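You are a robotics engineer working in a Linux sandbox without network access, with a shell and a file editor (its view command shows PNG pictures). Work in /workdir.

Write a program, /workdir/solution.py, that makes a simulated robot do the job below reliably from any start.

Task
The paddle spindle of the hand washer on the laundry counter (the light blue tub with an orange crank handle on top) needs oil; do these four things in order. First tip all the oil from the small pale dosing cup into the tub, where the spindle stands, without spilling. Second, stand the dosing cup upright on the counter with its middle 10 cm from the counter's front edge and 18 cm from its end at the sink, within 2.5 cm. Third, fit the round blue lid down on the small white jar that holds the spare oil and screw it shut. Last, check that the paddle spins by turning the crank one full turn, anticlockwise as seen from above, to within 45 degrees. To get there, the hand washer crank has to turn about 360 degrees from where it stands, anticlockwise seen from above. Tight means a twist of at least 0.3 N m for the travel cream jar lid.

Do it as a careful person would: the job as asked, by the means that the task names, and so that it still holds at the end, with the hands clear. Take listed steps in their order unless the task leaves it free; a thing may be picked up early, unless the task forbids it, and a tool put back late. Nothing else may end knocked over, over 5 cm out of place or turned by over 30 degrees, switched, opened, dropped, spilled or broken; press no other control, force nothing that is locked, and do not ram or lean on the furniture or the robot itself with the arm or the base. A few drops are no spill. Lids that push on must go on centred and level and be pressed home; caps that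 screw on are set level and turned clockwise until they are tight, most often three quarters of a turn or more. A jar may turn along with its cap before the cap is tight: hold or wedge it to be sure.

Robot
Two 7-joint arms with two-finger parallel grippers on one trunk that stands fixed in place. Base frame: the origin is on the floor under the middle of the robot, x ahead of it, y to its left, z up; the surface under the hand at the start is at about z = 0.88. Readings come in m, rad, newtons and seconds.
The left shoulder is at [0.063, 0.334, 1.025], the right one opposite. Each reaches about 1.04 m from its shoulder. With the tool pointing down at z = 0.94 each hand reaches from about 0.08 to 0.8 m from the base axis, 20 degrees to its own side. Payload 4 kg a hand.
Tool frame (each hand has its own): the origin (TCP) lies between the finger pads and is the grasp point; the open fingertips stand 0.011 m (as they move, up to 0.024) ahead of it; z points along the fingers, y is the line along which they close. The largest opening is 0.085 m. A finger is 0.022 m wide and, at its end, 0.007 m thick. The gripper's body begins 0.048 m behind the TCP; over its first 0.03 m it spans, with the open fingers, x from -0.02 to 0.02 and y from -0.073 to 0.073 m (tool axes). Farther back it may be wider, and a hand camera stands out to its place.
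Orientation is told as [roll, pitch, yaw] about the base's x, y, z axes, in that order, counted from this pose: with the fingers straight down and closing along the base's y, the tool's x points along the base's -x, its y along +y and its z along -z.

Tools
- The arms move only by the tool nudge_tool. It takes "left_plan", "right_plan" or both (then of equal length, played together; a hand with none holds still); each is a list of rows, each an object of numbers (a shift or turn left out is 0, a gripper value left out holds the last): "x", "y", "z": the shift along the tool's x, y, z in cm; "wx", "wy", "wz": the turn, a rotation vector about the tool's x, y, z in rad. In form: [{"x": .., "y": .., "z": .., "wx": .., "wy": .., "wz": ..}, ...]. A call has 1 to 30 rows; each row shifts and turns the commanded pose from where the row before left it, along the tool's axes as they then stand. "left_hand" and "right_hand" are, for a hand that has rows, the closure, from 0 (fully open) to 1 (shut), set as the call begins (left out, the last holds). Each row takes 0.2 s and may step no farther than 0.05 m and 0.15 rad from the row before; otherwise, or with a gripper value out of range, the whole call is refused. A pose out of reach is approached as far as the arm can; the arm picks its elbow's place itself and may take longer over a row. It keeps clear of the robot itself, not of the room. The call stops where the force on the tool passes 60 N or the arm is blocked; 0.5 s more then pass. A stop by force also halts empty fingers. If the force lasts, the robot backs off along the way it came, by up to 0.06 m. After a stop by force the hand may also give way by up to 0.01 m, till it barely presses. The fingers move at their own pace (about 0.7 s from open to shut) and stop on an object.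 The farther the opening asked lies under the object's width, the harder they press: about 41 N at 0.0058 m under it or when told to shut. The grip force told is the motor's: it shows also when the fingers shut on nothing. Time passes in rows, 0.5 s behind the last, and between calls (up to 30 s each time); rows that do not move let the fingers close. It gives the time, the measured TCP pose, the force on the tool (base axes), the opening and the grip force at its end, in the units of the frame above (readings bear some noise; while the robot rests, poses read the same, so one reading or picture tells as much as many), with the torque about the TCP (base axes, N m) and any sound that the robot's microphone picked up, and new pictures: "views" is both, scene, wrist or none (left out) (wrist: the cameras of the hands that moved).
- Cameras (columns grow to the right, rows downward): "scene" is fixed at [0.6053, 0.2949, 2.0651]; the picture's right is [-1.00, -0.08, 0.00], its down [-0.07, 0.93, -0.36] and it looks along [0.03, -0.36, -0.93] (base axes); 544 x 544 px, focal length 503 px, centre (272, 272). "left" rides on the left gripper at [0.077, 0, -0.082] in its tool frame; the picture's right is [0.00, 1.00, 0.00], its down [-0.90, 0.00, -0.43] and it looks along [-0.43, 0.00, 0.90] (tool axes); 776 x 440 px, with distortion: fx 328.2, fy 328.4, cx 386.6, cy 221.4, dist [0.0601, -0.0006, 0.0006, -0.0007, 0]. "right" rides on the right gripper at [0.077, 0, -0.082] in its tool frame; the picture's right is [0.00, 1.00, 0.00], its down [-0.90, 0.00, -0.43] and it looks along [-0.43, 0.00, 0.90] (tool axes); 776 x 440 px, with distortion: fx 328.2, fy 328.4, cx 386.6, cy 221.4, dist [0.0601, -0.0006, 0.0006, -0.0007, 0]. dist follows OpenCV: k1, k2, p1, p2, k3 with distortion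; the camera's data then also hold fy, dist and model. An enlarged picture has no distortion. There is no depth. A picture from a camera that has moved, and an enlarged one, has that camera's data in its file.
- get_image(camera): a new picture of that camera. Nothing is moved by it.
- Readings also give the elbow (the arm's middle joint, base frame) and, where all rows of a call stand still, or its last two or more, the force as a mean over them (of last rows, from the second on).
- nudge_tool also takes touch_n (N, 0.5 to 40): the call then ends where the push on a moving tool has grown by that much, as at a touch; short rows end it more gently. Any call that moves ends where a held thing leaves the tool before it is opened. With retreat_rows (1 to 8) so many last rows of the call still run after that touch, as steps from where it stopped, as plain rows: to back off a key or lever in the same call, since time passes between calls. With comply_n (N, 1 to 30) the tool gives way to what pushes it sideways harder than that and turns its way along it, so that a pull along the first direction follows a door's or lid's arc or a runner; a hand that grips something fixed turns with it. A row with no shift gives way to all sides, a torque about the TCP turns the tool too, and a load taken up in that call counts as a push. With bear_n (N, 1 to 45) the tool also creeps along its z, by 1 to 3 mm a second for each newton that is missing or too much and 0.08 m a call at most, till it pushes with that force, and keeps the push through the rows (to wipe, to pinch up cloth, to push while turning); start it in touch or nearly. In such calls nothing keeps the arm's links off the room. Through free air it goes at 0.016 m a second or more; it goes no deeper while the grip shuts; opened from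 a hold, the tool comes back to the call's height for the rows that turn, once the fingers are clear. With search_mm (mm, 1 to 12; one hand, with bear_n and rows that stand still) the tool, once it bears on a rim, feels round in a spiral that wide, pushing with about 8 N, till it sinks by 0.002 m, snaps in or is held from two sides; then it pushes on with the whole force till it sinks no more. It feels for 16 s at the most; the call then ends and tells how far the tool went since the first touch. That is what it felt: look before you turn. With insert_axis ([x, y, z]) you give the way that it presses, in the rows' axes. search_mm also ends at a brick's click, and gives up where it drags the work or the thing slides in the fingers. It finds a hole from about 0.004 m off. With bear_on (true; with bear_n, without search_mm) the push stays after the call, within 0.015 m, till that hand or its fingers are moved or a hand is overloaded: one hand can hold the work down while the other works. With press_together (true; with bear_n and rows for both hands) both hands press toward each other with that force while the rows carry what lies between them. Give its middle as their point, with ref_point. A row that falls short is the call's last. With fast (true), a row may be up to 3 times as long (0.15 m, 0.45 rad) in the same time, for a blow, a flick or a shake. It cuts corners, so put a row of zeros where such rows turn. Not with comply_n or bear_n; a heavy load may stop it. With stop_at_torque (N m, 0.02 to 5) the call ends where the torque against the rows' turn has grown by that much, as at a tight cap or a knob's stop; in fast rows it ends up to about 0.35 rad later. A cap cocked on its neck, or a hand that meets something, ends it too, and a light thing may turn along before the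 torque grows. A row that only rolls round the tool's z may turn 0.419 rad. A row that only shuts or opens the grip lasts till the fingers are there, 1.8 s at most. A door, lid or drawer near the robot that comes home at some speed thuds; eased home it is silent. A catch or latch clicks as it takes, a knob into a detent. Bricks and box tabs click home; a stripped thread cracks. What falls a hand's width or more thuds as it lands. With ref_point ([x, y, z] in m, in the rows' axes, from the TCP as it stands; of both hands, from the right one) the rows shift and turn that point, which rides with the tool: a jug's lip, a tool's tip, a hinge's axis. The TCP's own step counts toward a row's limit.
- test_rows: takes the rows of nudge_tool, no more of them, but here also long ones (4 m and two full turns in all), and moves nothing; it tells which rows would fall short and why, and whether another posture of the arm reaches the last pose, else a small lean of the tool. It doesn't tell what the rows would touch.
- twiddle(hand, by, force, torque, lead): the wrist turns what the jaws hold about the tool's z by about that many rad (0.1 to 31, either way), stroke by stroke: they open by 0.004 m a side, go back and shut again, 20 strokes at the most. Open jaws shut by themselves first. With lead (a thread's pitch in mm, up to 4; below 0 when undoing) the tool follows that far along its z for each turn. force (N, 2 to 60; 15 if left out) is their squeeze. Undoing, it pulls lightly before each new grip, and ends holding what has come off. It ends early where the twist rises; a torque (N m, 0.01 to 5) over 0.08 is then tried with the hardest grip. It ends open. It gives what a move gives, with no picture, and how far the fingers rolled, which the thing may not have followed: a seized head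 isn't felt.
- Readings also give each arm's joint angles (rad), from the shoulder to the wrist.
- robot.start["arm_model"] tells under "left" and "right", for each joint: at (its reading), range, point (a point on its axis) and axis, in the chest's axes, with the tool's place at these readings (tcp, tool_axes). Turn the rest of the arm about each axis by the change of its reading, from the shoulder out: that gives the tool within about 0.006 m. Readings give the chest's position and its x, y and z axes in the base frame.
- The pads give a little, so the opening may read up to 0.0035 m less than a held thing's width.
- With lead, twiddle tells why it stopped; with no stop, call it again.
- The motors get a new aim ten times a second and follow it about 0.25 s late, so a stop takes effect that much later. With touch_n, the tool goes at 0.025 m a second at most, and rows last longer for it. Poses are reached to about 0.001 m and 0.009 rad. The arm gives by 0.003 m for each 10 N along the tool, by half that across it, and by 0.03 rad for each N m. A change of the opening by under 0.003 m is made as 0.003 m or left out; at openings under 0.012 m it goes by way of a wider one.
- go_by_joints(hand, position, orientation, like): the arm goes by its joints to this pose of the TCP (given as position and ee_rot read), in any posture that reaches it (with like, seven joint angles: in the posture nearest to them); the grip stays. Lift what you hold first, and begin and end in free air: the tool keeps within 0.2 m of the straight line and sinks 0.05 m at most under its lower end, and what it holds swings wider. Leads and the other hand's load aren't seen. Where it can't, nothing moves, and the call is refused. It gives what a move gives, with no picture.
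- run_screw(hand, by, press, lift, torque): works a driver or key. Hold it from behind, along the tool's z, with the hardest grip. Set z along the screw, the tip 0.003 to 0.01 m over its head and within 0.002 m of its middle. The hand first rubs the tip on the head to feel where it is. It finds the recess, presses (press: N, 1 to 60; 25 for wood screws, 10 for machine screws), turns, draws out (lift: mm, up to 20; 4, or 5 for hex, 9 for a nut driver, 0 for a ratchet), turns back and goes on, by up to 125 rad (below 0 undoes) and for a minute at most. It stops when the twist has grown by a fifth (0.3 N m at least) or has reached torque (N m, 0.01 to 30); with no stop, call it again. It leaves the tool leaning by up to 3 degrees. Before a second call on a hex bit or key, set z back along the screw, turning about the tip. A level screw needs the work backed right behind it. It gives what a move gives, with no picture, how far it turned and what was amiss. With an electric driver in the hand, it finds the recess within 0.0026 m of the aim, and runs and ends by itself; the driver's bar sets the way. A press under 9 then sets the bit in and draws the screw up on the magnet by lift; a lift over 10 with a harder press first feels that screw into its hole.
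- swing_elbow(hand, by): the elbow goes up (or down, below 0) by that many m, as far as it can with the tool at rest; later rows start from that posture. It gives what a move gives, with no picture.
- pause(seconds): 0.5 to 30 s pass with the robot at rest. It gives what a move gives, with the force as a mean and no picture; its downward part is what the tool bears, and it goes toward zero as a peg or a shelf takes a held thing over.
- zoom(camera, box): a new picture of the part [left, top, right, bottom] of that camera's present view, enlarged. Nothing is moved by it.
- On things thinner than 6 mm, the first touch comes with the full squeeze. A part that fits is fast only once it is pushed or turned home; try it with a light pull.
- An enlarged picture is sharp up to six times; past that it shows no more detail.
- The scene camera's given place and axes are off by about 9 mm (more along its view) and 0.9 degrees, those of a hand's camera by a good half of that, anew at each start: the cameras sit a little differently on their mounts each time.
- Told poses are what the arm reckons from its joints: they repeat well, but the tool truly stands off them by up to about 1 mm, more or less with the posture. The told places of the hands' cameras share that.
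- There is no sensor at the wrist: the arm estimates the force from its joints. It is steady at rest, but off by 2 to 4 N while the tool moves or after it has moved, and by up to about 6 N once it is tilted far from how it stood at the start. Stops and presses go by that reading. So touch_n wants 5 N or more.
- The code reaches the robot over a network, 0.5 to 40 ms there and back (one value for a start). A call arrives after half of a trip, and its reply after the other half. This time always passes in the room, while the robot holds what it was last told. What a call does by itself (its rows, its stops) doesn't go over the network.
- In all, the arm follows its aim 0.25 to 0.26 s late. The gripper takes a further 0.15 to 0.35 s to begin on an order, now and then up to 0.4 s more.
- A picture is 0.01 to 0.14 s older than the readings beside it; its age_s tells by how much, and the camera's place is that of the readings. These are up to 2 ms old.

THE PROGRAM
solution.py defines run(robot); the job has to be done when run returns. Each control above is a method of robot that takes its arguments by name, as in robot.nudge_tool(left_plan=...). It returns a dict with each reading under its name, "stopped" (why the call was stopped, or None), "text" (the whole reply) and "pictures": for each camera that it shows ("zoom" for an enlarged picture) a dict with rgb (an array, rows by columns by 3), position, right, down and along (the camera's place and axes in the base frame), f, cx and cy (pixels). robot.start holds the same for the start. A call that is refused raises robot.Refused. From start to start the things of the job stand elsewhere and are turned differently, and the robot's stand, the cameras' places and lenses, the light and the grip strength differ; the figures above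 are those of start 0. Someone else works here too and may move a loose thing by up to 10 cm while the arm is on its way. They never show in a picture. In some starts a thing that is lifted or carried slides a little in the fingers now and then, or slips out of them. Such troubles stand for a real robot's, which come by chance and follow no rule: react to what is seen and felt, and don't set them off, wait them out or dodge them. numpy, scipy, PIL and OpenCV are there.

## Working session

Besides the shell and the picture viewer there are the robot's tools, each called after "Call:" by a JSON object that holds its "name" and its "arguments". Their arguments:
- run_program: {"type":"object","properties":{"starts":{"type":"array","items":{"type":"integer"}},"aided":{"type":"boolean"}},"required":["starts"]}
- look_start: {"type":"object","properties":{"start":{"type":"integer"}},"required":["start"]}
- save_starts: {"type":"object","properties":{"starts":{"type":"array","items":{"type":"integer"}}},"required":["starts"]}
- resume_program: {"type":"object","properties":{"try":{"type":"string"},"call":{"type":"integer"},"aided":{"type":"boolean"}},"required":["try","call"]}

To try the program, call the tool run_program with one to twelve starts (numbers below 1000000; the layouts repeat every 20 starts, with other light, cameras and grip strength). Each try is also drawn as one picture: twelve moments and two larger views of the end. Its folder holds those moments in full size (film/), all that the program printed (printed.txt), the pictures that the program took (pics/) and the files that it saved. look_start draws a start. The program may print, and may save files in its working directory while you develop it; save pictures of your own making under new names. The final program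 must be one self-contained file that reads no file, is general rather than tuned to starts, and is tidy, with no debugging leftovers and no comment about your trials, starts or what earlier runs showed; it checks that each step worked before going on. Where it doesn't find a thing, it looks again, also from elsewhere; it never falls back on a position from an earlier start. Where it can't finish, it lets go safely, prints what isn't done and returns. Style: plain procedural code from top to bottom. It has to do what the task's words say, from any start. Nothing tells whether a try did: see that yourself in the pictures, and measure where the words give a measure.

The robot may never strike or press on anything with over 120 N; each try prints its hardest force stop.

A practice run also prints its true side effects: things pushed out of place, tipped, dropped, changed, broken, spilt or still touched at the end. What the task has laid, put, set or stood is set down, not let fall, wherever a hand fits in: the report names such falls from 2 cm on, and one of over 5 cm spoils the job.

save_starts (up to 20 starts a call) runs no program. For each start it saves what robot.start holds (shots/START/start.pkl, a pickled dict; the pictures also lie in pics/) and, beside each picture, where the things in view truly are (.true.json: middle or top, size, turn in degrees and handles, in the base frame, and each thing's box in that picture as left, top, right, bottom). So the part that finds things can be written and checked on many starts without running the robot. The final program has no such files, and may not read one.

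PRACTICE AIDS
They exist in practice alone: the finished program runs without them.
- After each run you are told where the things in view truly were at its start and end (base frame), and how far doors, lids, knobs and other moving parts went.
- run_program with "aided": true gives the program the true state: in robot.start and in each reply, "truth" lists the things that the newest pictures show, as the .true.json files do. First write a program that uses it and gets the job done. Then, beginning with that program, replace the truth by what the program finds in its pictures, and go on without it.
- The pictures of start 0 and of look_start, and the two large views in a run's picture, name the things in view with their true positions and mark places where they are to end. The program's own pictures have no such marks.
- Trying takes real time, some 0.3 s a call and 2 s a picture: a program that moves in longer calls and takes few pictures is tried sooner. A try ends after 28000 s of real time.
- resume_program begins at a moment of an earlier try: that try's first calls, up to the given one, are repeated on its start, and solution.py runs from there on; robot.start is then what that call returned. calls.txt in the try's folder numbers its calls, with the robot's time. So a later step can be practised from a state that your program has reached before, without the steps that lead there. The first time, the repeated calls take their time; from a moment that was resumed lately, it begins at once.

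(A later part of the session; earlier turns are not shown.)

```bash
cd /workdir; cat solution.py | sed -n 1,420p
```

```text
"""Oils the hand washer, stands the dosing cup, screws the jar shut and turns the crank once.

The left hand carries the cup and the lid; the right hand holds the jar and turns the crank.
Everything is found with the hand cameras. Lengths are in m, angles in degrees.
"""
import itertools

import cv2
import numpy as np
from scipy.ndimage import gaussian_filter1d
from scipy.optimize import least_squares
from scipy.signal import fftconvolve, find_peaks
from scipy.spatial.transform import Rotation

UP = np.array([0.0, 0.0, 1.0])
COUNTER = 0.88
SHOULDER = {"left": np.array([0.063, 0.334, 1.025]), "right": np.array([0.063, -0.334, 1.025])}
HAND_LENGTH = 0.3095  # from the wrist's middle to the TCP
CRANK_RADIUS = 0.063
SEATED_LID = 0.931

# Round things: height of the top, outer and inner radius there, least score that counts as found.
RIMS = {"cup": (0.935, 0.028, 0.0252, 0.42), "jar": (0.927, 0.026, 0.0218, 0.42),
        "lid": (0.892, 0.0283, None, 0.6), "tub": (1.04, 0.1295, 0.1262, 0.27)}
# How the left hand takes them: height of the TCP, leans in order of liking, roll, opening before.
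GRASPS = {"cup": (0.910, (55, 45, 38), 0, 0.085), "lid": (0.902, (0,), -126, 0.075)}
# The hand and the wrist as balls (x, y, z, radius) in the tool frame.
HAND = np.array(
    [[0, side * y, z, r] for side in (-1, 1)
     for y, z, r in ((0.036, 0.006, 0.014), (0.042, -0.018, 0.017), (0.052, -0.042, 0.021), (0.048, -0.07, 0.024))]
    + [[0, 0, -0.075, 0.027], [-0.038, 0, -0.095, 0.027], [0.081, 0, -0.094, 0.023]]
    + [[0.055, 0.025, -0.15, 0.025], [0.055, -0.025, -0.15, 0.025], [0, 0, -0.29, 0.06]]
    + [[0, 0, -z, 0.04] for z in (0.125, 0.155, 0.185, 0.215, 0.245)])
# Places to look from, for the left and the right hand: x, y, z, heading, lean, roll.
SURVEY = [((0.40, 0.20, 1.22, 0, 0, 90), (0.36, -0.20, 1.25, 0, 0, -90)),
          ((0.52, 0.18, 1.15, -20, 0, 0), (0.45, -0.18, 1.25, 20, 0, 0)),
          ((0.40, 0.24, 1.12, -10, 25, 0), (0.40, -0.12, 1.25, 35, 25, 0)),
          ((0.46, 0.10, 1.22, -30, 50, 0), (0.46, -0.27, 1.28, 10, 40, 0)),
          ((0.38, 0.34, 1.20, 0, 20, 0), (0.30, -0.30, 1.20, 0, 20, 0))]
SECOND_SURVEY = [((0.50, 0.36, 1.25, 0, 30, 0), (0.40, 0.02, 1.25, 40, 10, 0)),
                 ((0.40, 0.05, 1.25, -35, 20, 0), (0.50, -0.32, 1.33, 0, 35, 0)),
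                 ((0.32, 0.20, 1.22, -20, 15, 0), (0.36, -0.42, 1.22, 0, 10, 0))]
LOOKOUTS = [(0.38, -0.14), (0.52, -0.04), (0.36, 0.10), (0.52, 0.22), (0.36, 0.34)]
REST = {"left": (0.50, 0.42, 1.16, 10, 0, -45), "right": (0.45, -0.50, 1.25, 40, 50, 0)}
# Postures as a pose in free air and its joint angles: the plain one, and one with the wrist bent back for low grips.
PLAIN = {"left": ((0.58, 0.10, 1.24, -25, 25, 0), [0.4, 0.3, 0, 1.0, 0, 1.4, 0]),
         "right": ((0.58, -0.28, 1.28, 6, 30, 0), [0.1, 0.2, 0, 1.1, 0, 1.3, 0])}
BENT_BACK = {"left": ((0.63, 0.09, 1.43, -23, 94, 0), [0.4, 0, 0, 1.7, 0, -0.2, 0]),
             "right": ((0.68, -0.27, 1.43, 6, 94, 0), [0.1, 0, 0, 1.7, 0, -0.2, 0])}

NOW = {}    # the newest readings
MOUNT = {}  # each camera's offset from its TCP and its turn, in the camera's told axes
PLACE = {}  # where the things were last seen
HELD = {}   # what the left hand carries, and the lean of its grip


class Stuck(Exception):
    """A step can't be finished."""


class Slipped(Stuck):
    """The carried thing has left the fingers."""


# ---------------------------------------------------------------- geometry

def pose(hand):
    turn = Rotation.from_euler("xyz", NOW[hand + "_ee_rot"]).as_matrix()
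    return np.array(NOW[hand + "_position"]), turn @ np.diag([-1.0, 1.0, -1.0])


def aim(heading, lean=0.0, roll=0.0):
    """Tool axes with the fingers leaning from straight down toward a heading, the camera on top."""
    return Rotation.from_euler("ZYZ", [heading, 180 - lean, 180 + roll], degrees=True).as_matrix()


def station(x, y, z, heading, lean, roll):
    return np.array([x, y, z]), aim(heading, lean, roll)


def way(heading):
    angle = np.radians(heading)
    return np.stack([np.cos(angle), np.sin(angle), 0 * angle], axis=-1)


def bearing(a, b):
    return np.degrees(np.arctan2(b[1] - a[1], b[0] - a[0]))


def at(p, z):
    return np.array([p[0], p[1], z])


def apart(a, b):
    return np.hypot(a[0] - b[0], a[1] - b[1])


def swung(p, R, centre, angle):
    """The pose turned anticlockwise about the upright axis through a centre."""
    turn = Rotation.from_euler("z", angle, degrees=True).as_matrix()
    return centre + turn @ (p - centre), turn @ R


def subdivide(poses, step=0.04, turn=0.13):
    fine = [poses[0]]
    for (p0, R0), (p1, R1) in zip(poses, poses[1:]):
        w = Rotation.from_matrix(R0.T @ R1).as_rotvec()
        n = int(max(np.linalg.norm(p1 - p0) / step, np.linalg.norm(w) / turn)) + 1
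        fine += [(p0 + (p1 - p0) * i / n, R0 @ Rotation.from_rotvec(w * i / n).as_matrix()) for i in range(1, n + 1)]
    return fine


# ---------------------------------------------------------------- planning

def washer_top():
    """Bridge, crank and handle as upright cylinders (x, y, radius, top)."""
    tub, bridge, crank = PLACE["tub"][:2], way(PLACE["bridge"])[:2], way(PLACE["crank"])[:2]
    return np.array([[*(tub + s * bridge), 0.02, 1.082] for s in np.arange(0, 0.13, 0.015)]
                    + [[*(tub + s * crank), 0.017, 1.098] for s in np.arange(0, 0.07, 0.015)]
                    + [[*(tub + CRANK_RADIUS * crank), 0.013, 1.15]])


def obstacles(*without):
    """The washer, the small things, the robot's trunk and the window sill as upright cylinders."""
    sill = PLACE["corner"] + 10.55 * way(PLACE["inward"])
    posts = [[*PLACE[kind][:2], RIMS[kind][1], PLACE[kind][2]] for kind in RIMS if kind not in (*without, *HELD)]
    return np.vstack([washer_top(), posts, [-0.06, 0, 0.08, 2.0], [*sill[:2], 10, 1.235]])


def clearance(balls, p, R, posts):
    centres = p + balls[:, :3] @ R.T
    beside = np.linalg.norm(centres[:, None, :2] - posts[:, :2], axis=2) - posts[:, 2]
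    above = centres[:, None, 2] - posts[:, 3]
    return (np.hypot(beside.clip(0), above.clip(0)) - balls[:, 3:]).min()


def wrist(p, R):
    return p - HAND_LENGTH * R[:, 2]


def stretch(hand, p, R):
    return np.linalg.norm(wrist(p, R) - SHOULDER[hand])


def free_grip(hand, tcp, leans, roll, room, posts):
    """Heading and lean of a grip that is clear of the obstacles and leaves the wrist some room from the shoulder.

    A grip from the side keeps the wrist bent, as a straight one flips over on the way.
    """
    outward = bearing(SHOULDER[hand], tcp)
    choices = []
    for off, lean in itertools.product(range(-100, 101, 5), leans):
        R = aim(outward + off, lean, roll)
        cramped = max(0, room - apart(wrist(tcp, R), SHOULDER[hand]))
        short = max(0, stretch(hand, tcp + 0.06 * UP, R) - 0.72, cramped - 0.06)
        tight = max(0, 0.035 - clearance(HAND, tcp, R, posts))
        if abs(roll - off) < 160 and (lean == 0 or abs(off) >= 30 or hand == "right"):
            cost = abs(off) + 2 * abs(lean - leans[0]) + 1500 * cramped + 20000 * short + 4000 * tight
            choices.append((cost, outward + off, lean))
    return min(choices)[1:]


def tipping_path(spot, heading, side, posts):
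    """Poses that tip the held cup to one side with its lip over a spot, as low as the washer allows."""
    lean = HELD["cup"]
    axis = aim(0, lean).T @ UP
    rim = (RIMS["cup"][0] - GRASPS["cup"][0]) * axis
    balls = np.vstack([HAND, [*(rim - 0.012 * axis), 0.03], [*(rim - 0.04 * axis), 0.027]])
    poses, heights = [], []
    for share in np.linspace(0, 1, 11):
        R = aim(heading, lean + share * (121 - 1.6 * lean), side * share * 137)
        mouth = R @ axis
        lip = mouth * mouth[2] - UP + max(0, 0.5 - 2 * share) * side * way(heading - 90)
        p = spot - R @ rim - RIMS["cup"][2] * lip / np.linalg.norm(lip)
        poses.append((p, R))
        clear = (z for z in np.arange(1.09, 1.3, 0.01) if clearance(balls, p + z * UP, R, posts) > 0.018)
        heights.append(next(clear, 1.3))
    return [(p + max(heights[max(0, i - 1):i + 2]) * UP, R) for i, (p, R) in enumerate(poses)]


def plan_pour():
    """The lowest tipping path whose stream misses the bridge, the crank and the tub's wall."""
    tub, top, posts = at(PLACE["tub"], 0), washer_top(), obstacles()
    best, least = None, np.inf
    for angle, off, side in itertools.product(range(0, 360, 15), (30, 20), (-1, 1)):
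        spot = tub + 0.06 * way(angle)
        heading = bearing(SHOULDER["left"], spot) + side * off
        gap = min(min(0.11 - apart(p, tub), (apart(p, top.T) - top[:, 2]).min())
                  for p in (spot, spot + 0.02 * side * way(heading - 90)))
        if gap < 0.025:
            continue
        path = tipping_path(spot, heading, side, posts)
        beyond = max(0, max(stretch("left", p, R) for p, R in path) - 0.70)
        cost = np.mean([p[2] for p, _ in path[4:9]]) - 2 * min(gap, 0.04) - 0.001 * off + 10 * beyond
        if cost < least:
            best, least = path, cost
    return best


# ---------------------------------------------------------------- moving

def send(robot, **arguments):
    """One call of the arms; tells why it was stopped, if it was."""
    NOW.update(robot.nudge_tool(**arguments))
    if HELD and (NOW["left_width"] < 0.035 or "left the tool" in str(NOW["stopped"])):
        kind, _ = HELD.popitem()
        PLACE[kind] = at(NOW["left_position"], RIMS[kind][0])
        raise Slipped(f"the {kind} slipped out of the fingers")
    return NOW["stopped"]


def move(robot, paths, step=0.04, turn=0.13, **options):
    """Takes each hand through its poses; tells why it was stopped, if it was."""
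    plans = {}
    for hand, poses in paths.items():
        fine = subdivide([pose(hand), *poses], step, turn)
        rows = [(*(100 * R0.T @ (p1 - p0)), *Rotation.from_matrix(R0.T @ R1).as_rotvec())
                for (p0, R0), (p1, R1) in zip(fine, fine[1:])]
        plans[hand + "_plan"] = [dict(zip(("x", "y", "z", "wx", "wy", "wz"), map(float, row))) for row in rows]
    length = max(map(len, plans.values()))
    for first in range(0, length, 30):
        part = {name: (rows + [{}] * (length - len(rows)))[first:first + 30] for name, rows in plans.items()}
        if send(robot, **part, **options):
            break
    return NOW["stopped"]


def go(robot, hand, poses, step=0.04, turn=0.13):
    """A move through free air that has to arrive."""
    for _ in range(3):
        if move(robot, {hand: poses}, step, turn):
            raise Stuck(f"the {hand} arm was stopped: {NOW['stopped']}")
        poses = poses[-1:]
        p, R = pose(hand)
        if np.linalg.norm(p - poses[0][0]) < 0.004 and Rotation.from_matrix(R.T @ poses[0][1]).magnitude() < 0.05:
            return
    raise Stuck(f"the {hand} arm doesn't reach {np.round(poses[0][0], 2)}")


def arc(hand, start, end):
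    """Poses from one to another on which the wrist goes round the shoulder instead of cutting close by it."""
    turn = Rotation.from_matrix(start[1].T @ end[1]).as_rotvec()
    first, last = (at(wrist(*each) - SHOULDER[hand], 0) for each in (start, end))
    poses = []
    for share in np.linspace(0, 1, 7):
        R = start[1] @ Rotation.from_rotvec(share * turn).as_matrix()
        out = first + share * (last - first)
        out *= np.interp(share, (0, 1), np.linalg.norm([first, last], axis=1)) / np.linalg.norm(out)
        height = start[0][2] + share * (end[0][2] - start[0][2])
        poses.append((at(SHOULDER[hand] + out + HAND_LENGTH * R[:, 2], height), R))
    return poses


def crossing(hand, p, R, lowest=0.99):
    """The way to a pose: up as far as the things on the counter ask, across and down."""
    p0, R0 = pose(hand)
    posts = obstacles()
    balls, posts = np.vstack([HAND, [0, 0, 0, 0.04]]), posts[posts[:, 3] < 1.2]
    ends = (at(p0, max(p0[2], lowest)), R0), (p, R)
    needed = min(0.015, *(clearance(balls, *each, posts) - 0.002 for each in ends))
    for floor in lowest + np.arange(0, 0.25, 0.02):
        poses = arc(hand, (at(p0, max(p0[2], floor)), R0), (at(p, max(p[2], floor)), R))
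        if all(clearance(balls, *each, posts) > needed for each in subdivide(poses)):
            break
    return poses + [(p, R)]


def travel(robot, hand, p, R, lowest=0.99, step=0.04):
    go(robot, hand, crossing(hand, p, R, lowest), step)


def by_joints(robot, hand, posture):
    """Takes up a posture; tells whether the arm found a way to it."""
    place, joints = posture[hand]
    p, R = station(*place)
    turn = Rotation.from_matrix(R @ np.diag([-1.0, 1.0, -1.0])).as_euler("xyz")
    try:
        NOW.update(robot.go_by_joints(hand=hand, position=p.tolist(), orientation=turn.tolist(), like=joints))
    except robot.Refused:
        return False
    return True


def straighten(robot, hand, posture=PLAIN):
    """Long moves let the elbow sink and wind the wrist up; this brings the arm into a known posture."""
    for _ in range(2):
        nearest = BENT_BACK if NOW[hand + "_joint angles"][5] < 0 else PLAIN
        move(robot, {hand: crossing(hand, *station(*nearest[hand][0]))})
        if NOW["stopped"] or pose(hand)[0][2] < 1.2:
            raise Stuck(f"the {hand} arm doesn't get clear of the counter")
        if by_joints(robot, hand, nearest) and (nearest is posture or by_joints(robot, hand, posture)):
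            return


def rise(robot, hand, by):
    p, R = pose(hand)
    go(robot, hand, [(p + by * UP, R)], step=0.02)


def back_off(robot, hand, by):
    p, R = pose(hand)
    go(robot, hand, [(p - by * R[:, 2], R)], step=0.02)


def grip(robot, hand, width):
    """Sets the opening and tells what it then reads."""
    send(robot, **{hand + "_plan": [{}], hand + "_hand": 1 - width / 0.085})
    return NOW[hand + "_width"]


def release(robot, width):
    HELD.clear()
    grip(robot, "left", width)


# ---------------------------------------------------------------- seeing

def view_of(hand):
    picture = NOW["pictures"][hand]
    axes = np.column_stack([picture["right"], picture["down"], picture["along"]])
    return dict(picture, hand=hand, tcp=pose(hand)[0], axes=axes, rgb=picture["rgb"].astype(np.float32))


def look(robot, *hands):
    send(robot, **{hand + "_plan": [{}] for hand in hands}, views="wrist")
    return [view_of(hand) for hand in hands]


def camera(view, mounts=MOUNT):
    mount = mounts[view["hand"]]
    return view["tcp"] + view["axes"] @ mount[:3], view["axes"] @ Rotation.from_rotvec(mount[3:]).as_matrix()


def sample(view, points):
    """The colours that a view shows at a table of points, and which of them it sees beside its fingers."""
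    origin, axes = camera(view)
    x, y, z = np.moveaxis(((points - origin) @ axes).astype(np.float32), -1, 0)
    ray = (x + 1j * y) / z.clip(1e-3)
    r2 = (ray.real ** 2 + ray.imag ** 2).clip(0, 4)
    k1, k2, p1, p2 = map(float, view["dist"][:4])
    ray = ray * (1 + k1 * r2 + k2 * r2 ** 2 + ray * (p2 - 1j * p1)) + 2 * r2 * (p2 + 1j * p1)
    u = (view["cx"] - 0.5 + view["f"] * ray.real).clip(-9, 9999).astype(np.float32)
    v = (view["cy"] - 0.5 + view["fy"] * ray.imag).clip(-9, 9999).astype(np.float32)
    height, width = view["rgb"].shape[:2]
    aside = abs(u - view["cx"])
    fingers = (aside > 105) & (v > view["cy"] + 35 + 0.45 * (aside - 140).clip(0))
    seen = (r2 < 4) & (u > 1) & (u < width - 2) & (v > 1) & (v < height - 10) & ~fingers
    return cv2.remap(view["rgb"], u, v, cv2.INTER_LINEAR, borderMode=cv2.BORDER_REPLICATE), seen


def grid(low, high, z, step):
    x, y = np.meshgrid(np.arange(low[0], high[0], step), np.arange(low[1], high[1], step), indexing="ij")
    return np.dstack([x, y, np.full_like(x, z)])


def tie_points(views, height, step=0.002, half=8, reach=9):
    """Spots on the counter that two views both show: the views' numbers and where each puts the spot."""
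    points = grid((0.2, -0.45), (0.8, 0.7), height, step)
    plans, usable, ties = [], [], []
    for view in views:
        rgb, seen = sample(view, points)
        plans.append(cv2.GaussianBlur(rgb.mean(2), (0, 0), 0.8))
        usable.append(cv2.erode(seen.astype(np.uint8), np.ones((19, 19))))
    wide = half + reach
    for i, j in itertools.combinations(range(len(views)), 2):
        shared = np.pad((usable[i] & usable[j])[wide:-wide, wide:-wide], wide)
        corners = cv2.goodFeaturesToTrack(plans[i], 80, 0.02, 7, mask=shared, blockSize=7)
        for c, r in [] if corners is None else corners[:, 0].astype(int):
            match = cv2.matchTemplate(plans[j][r - wide:r + wide + 1, c - wide:c + wide + 1],
                                      plans[i][r - half:r + half + 1, c - half:c + half + 1], cv2.TM_CCOEFF_NORMED)
            a, b = np.unravel_index(match.argmax(), match.shape)
            if match[a, b] < 0.93 or min(a, b) == 0 or max(a, b) == 2 * reach:
                continue
            m = match[a - 1:a + 2, b - 1:b + 2]
            skew = (m[0, 2] + m[2, 0] - m[0, 0] - m[2, 2]) / 4
            bend = np.array([[2 * m[1, 1] - m[0, 1] - m[2, 1], skew], [skew, 2 * m[1, 1] - m[1, 0] - m[1, 2]]])
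            if np.linalg.eigvalsh(bend)[0] > 0.01:
                shift = np.linalg.solve(2 * bend, [m[2, 1] - m[0, 1], m[1, 2] - m[1, 0]]) + [a - reach, b - reach]
                ties.append((i, j, points[r, c], points[r, c] + at(shift * step, 0)))
    return ties


def calibrate(views):
    """Corrects the cameras' mounts so that the views agree on the flat things on the counter."""
    height = COUNTER + 0.003
    ties = tie_points(views, height)
    if len(ties) < 60:
        return False
    first, second, spot_first, spot_second = map(np.array, zip(*ties))
    origins, axes = map(np.array, zip(*map(camera, views)))
    rays = [(n, np.einsum("nji,nj->ni", axes[n], spot - origins[n]))
            for n, spot in ((first, spot_first), (second, spot_second))]
    told = np.r_[MOUNT["left"], MOUNT["right"]]

    def misfit(x):
        origins, axes = map(np.array, zip(*(camera(view, {"left": x[:6], "right": x[6:]}) for view in views)))
        slants, spots = [], []
        for n, ray in rays:
            dx, dy, dz = np.einsum("nij,nj->in", axes[n], ray)
            slants.append((dx + 1j * dy) / -dz)
            spots.append(origins[n, 0] + 1j * origins[n, 1] + slants[-1] * (origins[n, 2] - height))
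        parallax = slants[0] - slants[1]
        gap = (spots[0] - spots[1]) * abs(parallax) / parallax
        return np.r_[gap.imag / 0.0003, gap.real / np.hypot(0.0003, 0.001 * abs(parallax)),
                     (x - told) / np.tile(np.repeat([0.006, 0.012], 3), 2)]

    x = told
    for loss in ("soft_l1", "cauchy"):
        x = least_squares(misfit, x, loss=loss, x_scale=0.003).x
    MOUNT.update(left=x[:6], right=x[6:])
    return True


def shade(kind, rgb):
    """A value that is high on a thing's top: blueness for the lid, brightness for the pale rims."""
    return (rgb[..., 2] - rgb[..., 0]) / 128 if kind == "lid" else np.log(rgb.mean(-1) + 20)


def find_ring(views, kind, near=None, reach=0.12, top=None):
    """The place where the views show a thing's round top best, or None."""
```

```bash
cd /workdir; sed -n 420,942p solution.py
```

```text
    """The place where the views show a thing's round top best, or None."""
    height, outer, inner, enough = RIMS[kind]
    step = 0.003 if kind == "tub" else 0.002 if near is None else 0.001
    low, high = ((0.12, -0.56), (0.98, 0.66)) if near is None else (near - reach - outer, near + reach + outer)
    points = grid(low, high, top or height, step)
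    span = np.arange(-int(outer / step) - 3, int(outer / step) + 4) * step
    offset = span[:, None] + 1j * span + 1e-9
    ring = np.exp(-((abs(offset) - outer) / step - 0.3) ** 2)
    if inner:
        ring -= np.exp(-((abs(offset) - inner) / step + 0.3) ** 2)
    ring /= abs(ring).sum()
    outward = np.conj(offset) / abs(offset)
    edges, lines, cover = 0, 0, 0.0
    for view in views:
        rgb, seen = sample(view, points)
        dx, dy = np.gradient(cv2.GaussianBlur(shade(kind, rgb), (0, 0), 0.7))
        edge = seen * (dx + 1j * dy) / np.sqrt(dx ** 2 + dy ** 2 + 0.03 ** 2)
        edges, lines, cover = edges + edge, lines + edge ** 2, cover + seen
    score = fftconvolve(edges, outward * ring, "same").real + fftconvolve(lines, outward ** 2 * abs(ring), "same").real
    score /= 2 * fftconvolve(cover, abs(ring), "same") + 0.1 + 0.1 * len(views)
    other = PLACE.get({"cup": "jar", "jar": "cup"}.get(kind))
    if other is not None:
        score[np.linalg.norm(points[..., :2] - other[:2], axis=2) < 0.035] = 0
    best = np.unravel_index(score.argmax(), score.shape)
    return points[best] if score[best] > enough else None


def fit_ring(view, kind, centre):
    """Centre, radius and fit (0 to 1) of the outline of a thing's top, from a near guess."""
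    centre, radius = centre.copy(), RIMS[kind][1]
    spokes = way(np.arange(0, 360, 4))
    model = spokes + UP
    for reach in (0.004, 0.0025, 0.0015):
        along = np.arange(-reach - 0.001, reach + 0.0011, 0.0002)
        rgb, seen = sample(view, centre + (radius + along)[:, None] * spokes[:, None])
        fall = -gaussian_filter1d(shade(kind, rgb), 1.5, order=1)[:, 5:-5]
        edge, clear = along[5:-5][fall.argmax(1)], seen.all(1) * (50 * fall.max(1)).clip(0, 1)
        change = np.zeros(3)
        for scale in (0.003, 0.002, 0.001, 0.0007, 0.0005, 0.0005):
            weight = clear / (1 + ((edge - model @ change) / scale) ** 2) ** 2
            change = np.linalg.solve(model.T * weight @ model + 0.01 * np.eye(3), model.T @ (weight * edge))
        centre[:2] += change[:2]
        radius += change[2]
    return centre, radius, weight.mean()


def measure(view, kind, near, reach=0.12, top=None):
    """The exact place of a thing's top in a close view, or None."""
    rough = find_ring([view], kind, near, reach, top)
    if rough is None:
        return None
    centre, radius, fit = fit_ring(view, kind, rough)
    return centre if fit > 0.2 and abs(radius - RIMS[kind][1]) < 0.002 else None


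def find_washer(views):
    """Notes the tub's middle and the directions of its crank and its bridge; tells whether it could."""
    tub = find_ring(views, "tub")
    if tub is None:
        return False
    ahead, aside = way(np.arange(360))[:, None], way(np.arange(360) + 90)[:, None]
    rod = np.array([0.008 * way(a) + z * UP for a in range(0, 360, 45) for z in np.linspace(1.105, 1.145, 5)])
    bar = at(tub, 1.08) + np.linspace(0.08, 0.115, 8)[:, None] * ahead
    orange, white, cover = np.zeros((3, 360))
    for view in views:
        rgb, seen = sample(view, at(tub, 0) + CRANK_RADIUS * ahead + rod)
        orange += (seen & (rgb[..., 0] > 1.2 * rgb[..., 1]) & (rgb[..., 0] > 1.6 * rgb[..., 2])).mean(1)
        cover += seen.mean(1)
        strips = [sample(view, bar + s * aside) for s in (-0.027, -0.009, 0.009, 0.027)]
        red = np.array([np.log(rgb[..., 0] + 20) for rgb, _ in strips])
        white += ((red[1:3].min(0) - red[::3].max(0)) * np.all([seen for _, seen in strips], 0)).mean(1)
    orange, white = gaussian_filter1d([orange / (cover + 0.2), white], 4, mode="wrap")
    if orange.max() < 0.45 or white.max() < 0.08:
        return False
    PLACE.update(tub=tub, crank=float(orange.argmax()), bridge=float(white.argmax()))
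    return True


def first_line(points, lines, normal, within):
    """Distance along a normal, and strength, of the farthest long straight edge across it."""
    distance = points[within] @ way(normal)
    bins = np.round((distance - distance.min()) / 0.002).astype(int)
    count = np.bincount(bins)
    across = (lines[within] * np.exp(-2j * np.radians(normal))).real.clip(0)
    strength = np.bincount(bins, across) / count.clip(count.max() / 2)
    peaks, _ = find_peaks(strength, height=0.6 * strength.max(), prominence=0.15)
    return (distance.min() + 0.002 * peaks[-1], strength[peaks[-1]]) if len(peaks) else (0, 0)


def find_counter(views):
    """Notes the counter's front corner at the sink and the way inward; tells whether it could."""
    points = grid((0.12, -0.58), (0.68, 0.3), COUNTER, 0.002)
    layers = []
    for view in views:
        rgb, seen = sample(view, points)
        dx, dy = np.gradient(np.log(cv2.GaussianBlur(rgb, (0, 0), 0.8) + 15), axis=(0, 1))
        layers.append(np.where(seen, ((dx + 1j * dy) ** 2).sum(2) / (dx ** 2 + dy ** 2 + 0.02 ** 2).sum(2), np.nan))
    layers = np.array(layers)
    shown = (~np.isnan(layers)).sum(0) > 1
    lines = np.zeros(shown.shape, complex)
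    lines[shown] = np.nanmedian(layers.real[:, shown], 0) + 1j * np.nanmedian(layers.imag[:, shown], 0)
    in_front = shown & (points[..., 0] < 0.5) & (points[..., 1] > -0.25)
    fronts = {normal: first_line(points, lines, normal, in_front) for normal in np.arange(-8, 8.1, 0.5)}
    inward = max(fronts, key=lambda normal: fronts[normal][1])
    front, front_strength = fronts[inward]
    depth = points @ way(inward) - front
    at_sink = shown & (depth > 0) & (depth < 0.3) & (points[..., 1] < -0.15)
    end, end_strength = first_line(points, lines, inward + 90, at_sink)
    if min(front_strength, end_strength) < 0.4:
        return False
    PLACE.update(corner=front * way(inward) + end * way(inward + 90), inward=inward)
    return True


def find_cloth(views):
    """The heading from a coloured cloth that lies against the cup's foot to the cup, or None."""
    cup = PLACE["cup"]
    points = grid(cup - 0.12, cup + 0.12, COUNTER + 0.006, 0.002)
    rgb, seen = map(np.array, zip(*(sample(view, points) for view in views)))
    for view, shown in zip(views, seen):
        sight = camera(view)[0] - points
        for height in (0.01, 0.03, 0.05):
            shown &= apart((points + sight * height / sight[..., 2:]).T, cup).T > 0.029
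    coloured = (seen & (np.ptp(rgb, axis=3) > 0.45 * (rgb.max(3) + 15))).sum(0) > 0.6 * seen.sum(0)
    distance = apart(points.T, cup).T
    cloth = (cv2.medianBlur(coloured.astype(np.uint8), 3) > 0) & (distance > 0.02) & (distance < 0.085)
    cloth &= apart(points.T, PLACE["lid"]).T > 0.04
    if cloth.sum() < 200:
        return None
    outline = cv2.convexHull(cv2.findNonZero(cloth.astype(np.uint8)))
    close = points[(cv2.fillConvexPoly(np.zeros(cloth.shape, np.uint8), outline, 1) > 0) & (distance < 0.05)]
    return bearing(close.mean(0), cup) if len(close) > 270 else None


def oil_in_cup(view):
    """Whether the floor of the held cup looks olive rather than grey."""
    floor = view["tcp"] - 0.02 * UP + np.linspace(0.002, 0.012, 6)[:, None, None] * way(np.arange(0, 360, 20))
    rgb, _ = sample(view, floor)
    return (rgb[..., 1] > 1.4 * rgb[..., 2]).mean() > 0.3


def search(robot, kind):
    """Looks over the counter for a thing that isn't where it was, from the nearest lookout on."""
    views = []
    for spot in sorted(LOOKOUTS, key=lambda spot: apart(spot, PLACE[kind])):
        travel(robot, "left", at(spot, 1.18), aim(bearing(SHOULDER["left"], spot), 0 if HELD else 15))
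        views += look(robot, "left")
        found = find_ring(views, kind)
        if found is not None and len(views) > 1:
            PLACE[kind] = found
            return
    raise Stuck(f"the {kind} isn't to be seen")


def still_there(robot, view, kind, within=0.015):
    """Notes where a thing stands now, searching if need be; tells whether that is near its old place."""
    found = measure(view, kind, PLACE[kind])
    if found is None:
        search(robot, kind)
        return False
    moved = apart(found, PLACE[kind])
    PLACE[kind] = found
    return moved < within


def look_at_washer(robot):
    views = []
    for back, turn in ((0.07, 10), (0.14, -10), (0.16, 40)):
        travel(robot, "right", at(PLACE["tub"], 1.3) - back * way(turn), aim(turn, 35))
        views += look(robot, "right")
        if find_washer(views):
            return
    raise Stuck("the washer isn't to be seen")


def washer_moved(robot):
    """Tells whether the washer has left its place; if so, the left hand makes room and the right finds it again."""
    tub = find_ring(look(robot, "right"), "tub", PLACE["tub"])
    if tub is not None and apart(tub, PLACE["tub"]) < 0.012:
        return False
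    travel(robot, "left", *station(0.42, 0.15, 1.2, -20, HELD.get("cup", 25), 0), lowest=1.2, step=0.025)
    look_at_washer(robot)
    go(robot, "right", [station(*REST["right"])])
    return True


# ---------------------------------------------------------------- the steps

def survey(robot):
    """Looks at the counter from several sides, calibrates the cameras and finds all the things."""
    views = [view_of("left"), view_of("right")]
    for view in views:
        MOUNT[view["hand"]] = np.r_[(view["position"] - view["tcp"]) @ view["axes"], 0, 0, 0]
    for stations in (SURVEY, SECOND_SURVEY):
        for left, right in stations:
            if move(robot, {"left": [station(*left)], "right": [station(*right)]}):
                raise Stuck(f"the arms were stopped: {NOW['stopped']}")
            views += look(robot, "left", "right")
        calibrated = calibrate(views)
        for kind in ("cup", "jar", "lid"):
            PLACE[kind] = find_ring(views, kind)
        missing = [kind for kind in ("cup", "jar", "lid") if PLACE[kind] is None]
        missing += [name for name, find in (("washer", find_washer), ("counter", find_counter)) if not find(views)]
        if calibrated and not missing:
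            break
    if missing:
        raise Stuck("not found: " + ", ".join(missing))
    PLACE["cloth"] = find_cloth(views)
    go(robot, "right", [station(*REST["right"])])


def take(robot, kind, special=None):
    """Finds the cup or the lid again from close by and grips it with the left hand.

    A special grip is given as the TCP's height, the heading and the lean.
    """
    height, leans, roll, opening = GRASPS[kind]
    straighten(robot, "left")
    for _ in range(8):
        grip(robot, "left", 0.085)
        usual = height, *free_grip("left", at(PLACE[kind], height), leans, roll, 0.33, obstacles(kind))
        height, heading, lean = special or usual
        R = aim(heading, lean, roll)
        travel(robot, "left", at(PLACE[kind], height + 0.09) - 0.04 * at(R[:, 0], 0), R)
        NOW.update(robot.swing_elbow(hand="left", by=0.2))
        if washer_moved(robot) or not still_there(robot, *look(robot, "left"), kind):
            continue
        grasp = at(PLACE[kind], height)
        go(robot, "left", [(at(grasp, RIMS[kind][0] + 0.03), R)])
        grip(robot, "left", opening)
        if not move(robot, {"left": [(grasp, R)]}, step=0.005, touch_n=10):
            found = measure(*look(robot, "left"), kind, PLACE[kind], reach=0.01)
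            if found is not None and apart(found, grasp) < 0.006 and abs(grip(robot, "left", 0) - 0.055) < 0.008:
                HELD[kind] = lean
                return
        grip(robot, "left", 0.085)
        rise(robot, "left", 0.07)
    raise Stuck(f"the {kind} couldn't be gripped")


def set_down(robot, place):
    """Lowers what the left hand holds until it stands at a place, lets go and rises."""
    (kind, lean), = HELD.items()
    height, _, roll, _ = GRASPS[kind]
    heading, _ = free_grip("left", at(place, height), (lean,), roll, 0.33, obstacles())
    R = aim(heading, lean, roll)
    travel(robot, "left", at(place, height + 0.02), R, lowest=height + 0.07)
    if not move(robot, {"left": [(at(place, height - 0.016), R)]}, step=0.002, touch_n=5):
        raise Stuck(f"the {kind} didn't meet the counter")
    release(robot, 0.085)
    PLACE[kind] = at(place, RIMS[kind][0])
    go(robot, "left", [(at(place, height + 0.07), R), (at(place, height + 0.09) - 0.04 * at(R[:, 0], 0), R)], step=0.02)


def pin_cloth(robot, spot, posts):
    """Presses the shut right fingers on a spot of a cloth; gives the poses that lead away from it."""
    R = aim(*free_grip("right", spot, (65,), 0, 0.285, posts))
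    pin = spot - 0.015 * R[:, 2]
    waiting = pin + 0.12 * UP - 0.04 * at(R[:, 2], 0)
    travel(robot, "right", waiting, R)
    go(robot, "right", [(pin + 0.015 * UP, R)], step=0.02)
    move(robot, {"right": [(pin - 0.015 * UP, R)]}, step=0.002, touch_n=8)
    for _ in range(10):
        if NOW["right_ft_force"][2] < 35:
            move(robot, {"right": [(pose("right")[0] - 0.005 * UP, R)]}, step=0.003)
    return [(pin + 0.04 * UP, R), (waiting, R)]


def draw_cup(robot, away):
    """Leans the held cup toward the pinned cloth and draws it off, until nothing pulls on it any more."""
    cup, R = pose("left")
    foot, slack = at(cup, COUNTER + 0.003) - 0.022 * way(away), np.array(NOW["left_ft_force"])
    for tilt in (24, 32):
        turn = Rotation.from_rotvec(tilt * way(away - 90), degrees=True).as_matrix()
        leaning = foot + turn @ (cup - foot)
        path = [(leaning + out * way(away) + up * UP, turn @ R) for out, up in ((0.012, 0.007), (0.055, 0.013))]
        move(robot, {"left": path}, step=0.002, turn=0.04)
        if (slack - NOW["left_ft_force"]) @ way(away) < 8:
            go(robot, "left", [(cup + 0.06 * way(away) + 0.03 * UP, R)], turn=0.06)
            return
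        move(robot, {"left": [path[0], (cup, R)]}, step=0.005, turn=0.06)
    raise Stuck("a cloth clings to the cup")


def take_off_cloth(robot, away):
    """Takes the cup from a cloth that may cling to its foot, while the right hand keeps the cloth in place."""
    first_seen = PLACE["cup"]
    side = np.sign(way(away - 90) @ (first_seen - SHOULDER["left"]))
    take(robot, "cup", special=(0.914, away - 90 * side, 45))
    cup, R = pose("left")
    if apart(cup, first_seen) > 0.02:
        return
    grip(robot, "right", 0)
    straighten(robot, "right", BENT_BACK)
    balls = [*zip(cup + HAND[11:, :3] @ R.T, HAND[11:, 3]), (cup + 0.06 * way(away), 0.03)]
    posts = np.vstack([obstacles(), [[x, y, radius, z + radius] for (x, y, z), radius in balls]])
    retreat = pin_cloth(robot, at(cup, 0.895) - 0.062 * way(away), posts)
    try:
        draw_cup(robot, away)
    finally:
        go(robot, "right", retreat, step=0.01)
        straighten(robot, "right")
        go(robot, "right", [station(*REST["right"])])
        grip(robot, "right", 0.085)


def tip_cup(robot):
    """Tips the held cup over the tub and rights it again; tells whether the tub still stood there for it."""
    path = plan_pour()
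    p, R = pose("left")
    outward = bearing(SHOULDER["left"], PLACE["tub"])
    side = np.sign(np.cross(p - SHOULDER["left"], R[:, 2])[2])
    above = at(SHOULDER["left"], 1.2) + 0.73 * way(outward)
    travel(robot, "left", above, aim(outward + 20 * side, HELD["cup"]), step=0.025)
    if washer_moved(robot):
        return False
    go(robot, "left", [(above, path[0][1])])
    NOW.update(robot.swing_elbow(hand="left", by=0.2))
    travel(robot, "left", *path[0], lowest=1.17, step=0.02)
    if washer_moved(robot):
        return False
    go(robot, "left", path[1:], step=0.01, turn=0.05)
    NOW.update(robot.pause(seconds=4))
    go(robot, "left", path[::-1], step=0.01, turn=0.05)
    travel(robot, "left", above, path[0][1], lowest=1.17)
    return True


def pour_oil(robot):
    if PLACE["cloth"] is not None:
        take_off_cloth(robot, PLACE["cloth"])
        PLACE["cloth"] = None
    for _ in range(5):
        if not HELD:
            take(robot, "cup")
        if tip_cup(robot) and not oil_in_cup(*look(robot, "left")):
            return
    raise Stuck("oil is left in the cup")


def stand_cup(robot):
    goal = PLACE["corner"] + 0.10 * way(PLACE["inward"]) + 0.18 * way(PLACE["inward"] + 90)
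    for _ in range(4):
        if not HELD:
            take(robot, "cup")
        set_down(robot, goal)
        still_there(robot, *look(robot, "left"), "cup")
        if apart(PLACE["cup"], goal) < 0.015:
            return
    raise Stuck("the cup doesn't stand at its place")


def held_lid(view):
    """From the TCP to the middle of the held lid's top; its size in the picture gives its depth."""
    centre, radius, fit = fit_ring(view, "lid", view["tcp"] - (GRASPS["lid"][0] - RIMS["lid"][0]) * UP)
    origin, _ = camera(view)
    return origin + (centre - origin) * RIMS["lid"][1] / radius - view["tcp"] if fit > 0.35 else None


def start_lid(robot):
    """Sets the held lid on the jar and runs it down the thread; tells whether it then sits there."""
    for _ in range(5):
        R = aim(bearing(SHOULDER["left"], PLACE["jar"]), 0, GRASPS["lid"][2])
        travel(robot, "left", at(PLACE["jar"], 0.98) - 0.06 * R[:, 0], R, lowest=0.97, step=0.03)
        view, = look(robot, "left")
        if still_there(robot, view, "jar"):
            break
    else:
        raise Stuck("the jar keeps moving")
    lid = held_lid(view)
    if lid is None:
        set_down(robot, PLACE["lid"])
        return False
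    seat = at(PLACE["jar"], SEATED_LID) - lid
    go(robot, "left", [(at(seat, 0.98), R), (seat + 0.014 * UP, R)], step=0.02)
    if not move(robot, {"left": [(seat - 0.006 * UP, R)]}, step=0.001, touch_n=6):
        return False
    press = float(np.clip(0.6 * NOW["left_finger_force"], 10, 20))  # any more would slide the fingers down the lid
    send(robot, left_plan=[{}] * 4, bear_n=press)
    for _ in range(3):
        if send(robot, left_plan=[{"wz": 0.1}] * 13, bear_n=press, stop_at_torque=0.6, ref_point=(R.T @ lid).tolist()):
            break
    release(robot, 0.08)
    rise(robot, "left", 0.06)
    R = aim(bearing(SHOULDER["left"], PLACE["jar"]), 0, 40)
    go(robot, "left", [(at(PLACE["jar"], 1.02) - 0.04 * R[:, 0], R)])
    found = measure(*look(robot, "left"), "lid", PLACE["jar"], reach=0.02, top=SEATED_LID + 0.001)
    if found is None:
        return False
    PLACE.update(lid=found, jar=at(found, RIMS["jar"][0]))
    return True


def tighten_lid(robot):
    """The right hand holds the jar while the left, leaning out of its way, turns the lid tight."""
    jar = at(PLACE["jar"], 0)
    heading, lean = free_grip("right", jar + 0.902 * UP, (62,), 0, 0.265, obstacles("jar", "lid"))
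    hold, hold_axes = jar + 0.902 * UP - 0.008 * way(heading), aim(heading, lean)
    lead = np.clip(bearing(SHOULDER["left"], jar) + 135 - heading, -10, 30)
    R = aim(heading + 180 + lead, 30, 180)
    grasp = jar + 0.9255 * UP - 0.018 * R[:, 2]
    stroke = [swung(grasp, R, jar, -angle) for angle in np.arange(0, lead + 31, 2)]
    waiting = grasp + 0.08 * way(heading) + 0.1 * UP
    go(robot, "left", [(waiting, R)])
    straighten(robot, "right", BENT_BACK)
    travel(robot, "right", hold + 0.05 * UP, hold_axes)
    go(robot, "right", [(hold, hold_axes)], step=0.01)
    if abs(grip(robot, "right", 0) - 0.054) > 0.006:
        raise Stuck("the right hand didn't get hold of the jar")
    go(robot, "left", [(grasp - 0.04 * R[:, 2], R), (grasp, R)], step=0.015)
    firm_strokes = 0
    for _ in range(12):
        if abs(grip(robot, "left", 0) - 0.058) > 0.004:
            break
        stopped = move(robot, {"left": stroke[1:]}, stop_at_torque=0.8)
        if stopped and "torque" not in stopped:
            break
        twist = NOW["left_moment"][2]
        grip(robot, "left", 0.075)
        firm_strokes += bool(stopped) or twist - NOW["left_moment"][2] > 0.3  # in a weak hold the jar slips first
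        if firm_strokes == 2:
            break
        go(robot, "left", stroke[:1])
    grip(robot, "left", 0.08)
    p, turned = pose("left")
    go(robot, "left", [(p - 0.05 * turned[:, 2], turned), (waiting, R)])
    travel(robot, "left", *station(*REST["left"]))
    grip(robot, "right", 0.085)
    rise(robot, "right", 0.1)
    if firm_strokes < 2:
        raise Stuck("the lid didn't come tight")
    if measure(*look(robot, "right"), "lid", jar, reach=0.02, top=SEATED_LID) is None:
        raise Stuck("the lid isn't seen on the jar")


def close_jar(robot):
    for _ in range(5):
        if not HELD:
            take(robot, "lid")
        if start_lid(robot):
            return tighten_lid(robot)
    raise Stuck("the lid doesn't sit on the jar")


def turn_crank(robot):
    """The handle is fixed to the crank, so the hand turns with it, a quarter of a turn at a time."""
    grip(robot, "right", 0.06)
    straighten(robot, "right")
    look_at_washer(robot)
    start, turned = PLACE["crank"] - PLACE["bridge"], 0
    for _ in range(5):
        tub, angle, outward = at(PLACE["tub"], 0), PLACE["crank"], bearing(SHOULDER["right"], PLACE["tub"])
        lean = np.interp(apart(tub, SHOULDER["right"]), (0.6, 0.68), (45, 56))  # keeps the camera off the window sill
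        while turned < 358:
            off = (angle - outward + 50) % 90 - 50
            by = min(45 - off, 360 - turned)
            grasp, R = tub + CRANK_RADIUS * way(angle) + 1.13 * UP, aim(outward + off, lean)
            if pose("right")[0][2] > 1.2:
                go(robot, "right", [(grasp - 0.08 * R[:, 2], R)])
                if move(robot, {"right": [(grasp, R)]}, step=0.005, touch_n=8):
                    break
            else:
                go(robot, "right", [(grasp, R)])
            if abs(grip(robot, "right", 0) - 0.0235) > 0.005:
                break
            go(robot, "right", [swung(grasp, R, tub, part) for part in np.linspace(0, by, int(by / 4) + 2)[1:]])
            grip(robot, "right", 0.06)
            angle, turned = angle + by, turned + by
        grip(robot, "right", 0.06)
        back_off(robot, "right", 0.08)
        look_at_washer(robot)
        turned += (PLACE["crank"] - PLACE["bridge"] - start - turned + 180) % 360 - 180
        if turned > 340:
            return
    raise Stuck(f"the crank turned by {turned:.0f} degrees only")


def persist(robot, step):
    """Does a step, and takes it up again when the carried thing slips out of the fingers."""
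    for _ in range(4):
        try:
            return step(robot)
        except Slipped as slip:
            print(f"Once more: {slip}.")
    raise Stuck("things keep slipping out of the fingers")


def withdraw(robot, hand):
    grip(robot, hand, 0.085)
    p, R = pose(hand)
    p = p - 0.05 * R[:, 2]
    move(robot, {hand: [(p, R), (at(p, max(p[2], 1.18)), R)]}, step=0.02)


def let_go(robot):
    """Puts back what is carried, or else lowers it where it is; opens both hands and lifts them clear."""
    try:
        withdraw(robot, "right")
        if HELD:
            set_down(robot, PLACE[next(iter(HELD))])
    except (Stuck, robot.Refused) as trouble:
        print(f"Not put back: {trouble}.")
    if HELD:
        HELD.clear()
        p, R = pose("left")
        move(robot, {"left": [(at(p, COUNTER), R)]}, step=0.005, touch_n=6)
    withdraw(robot, "left")


def run(robot):
    for notes in (NOW, MOUNT, PLACE, HELD):
        notes.clear()
    NOW.update(robot.start)
    steps = [("pour the oil into the tub", pour_oil), ("stand the cup at its place", stand_cup),
             ("screw the lid on the jar", close_jar), ("turn the crank once", turn_crank)]
    try:
        survey(robot)
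        while steps:
            persist(robot, steps[0][1])
            print(f"Done: {steps.pop(0)[0]}.")
    except (Stuck, robot.Refused) as trouble:
        print(f"Stopped: {trouble}. Not done: {'; '.join(name for name, _ in steps)}.")
        let_go(robot)
```

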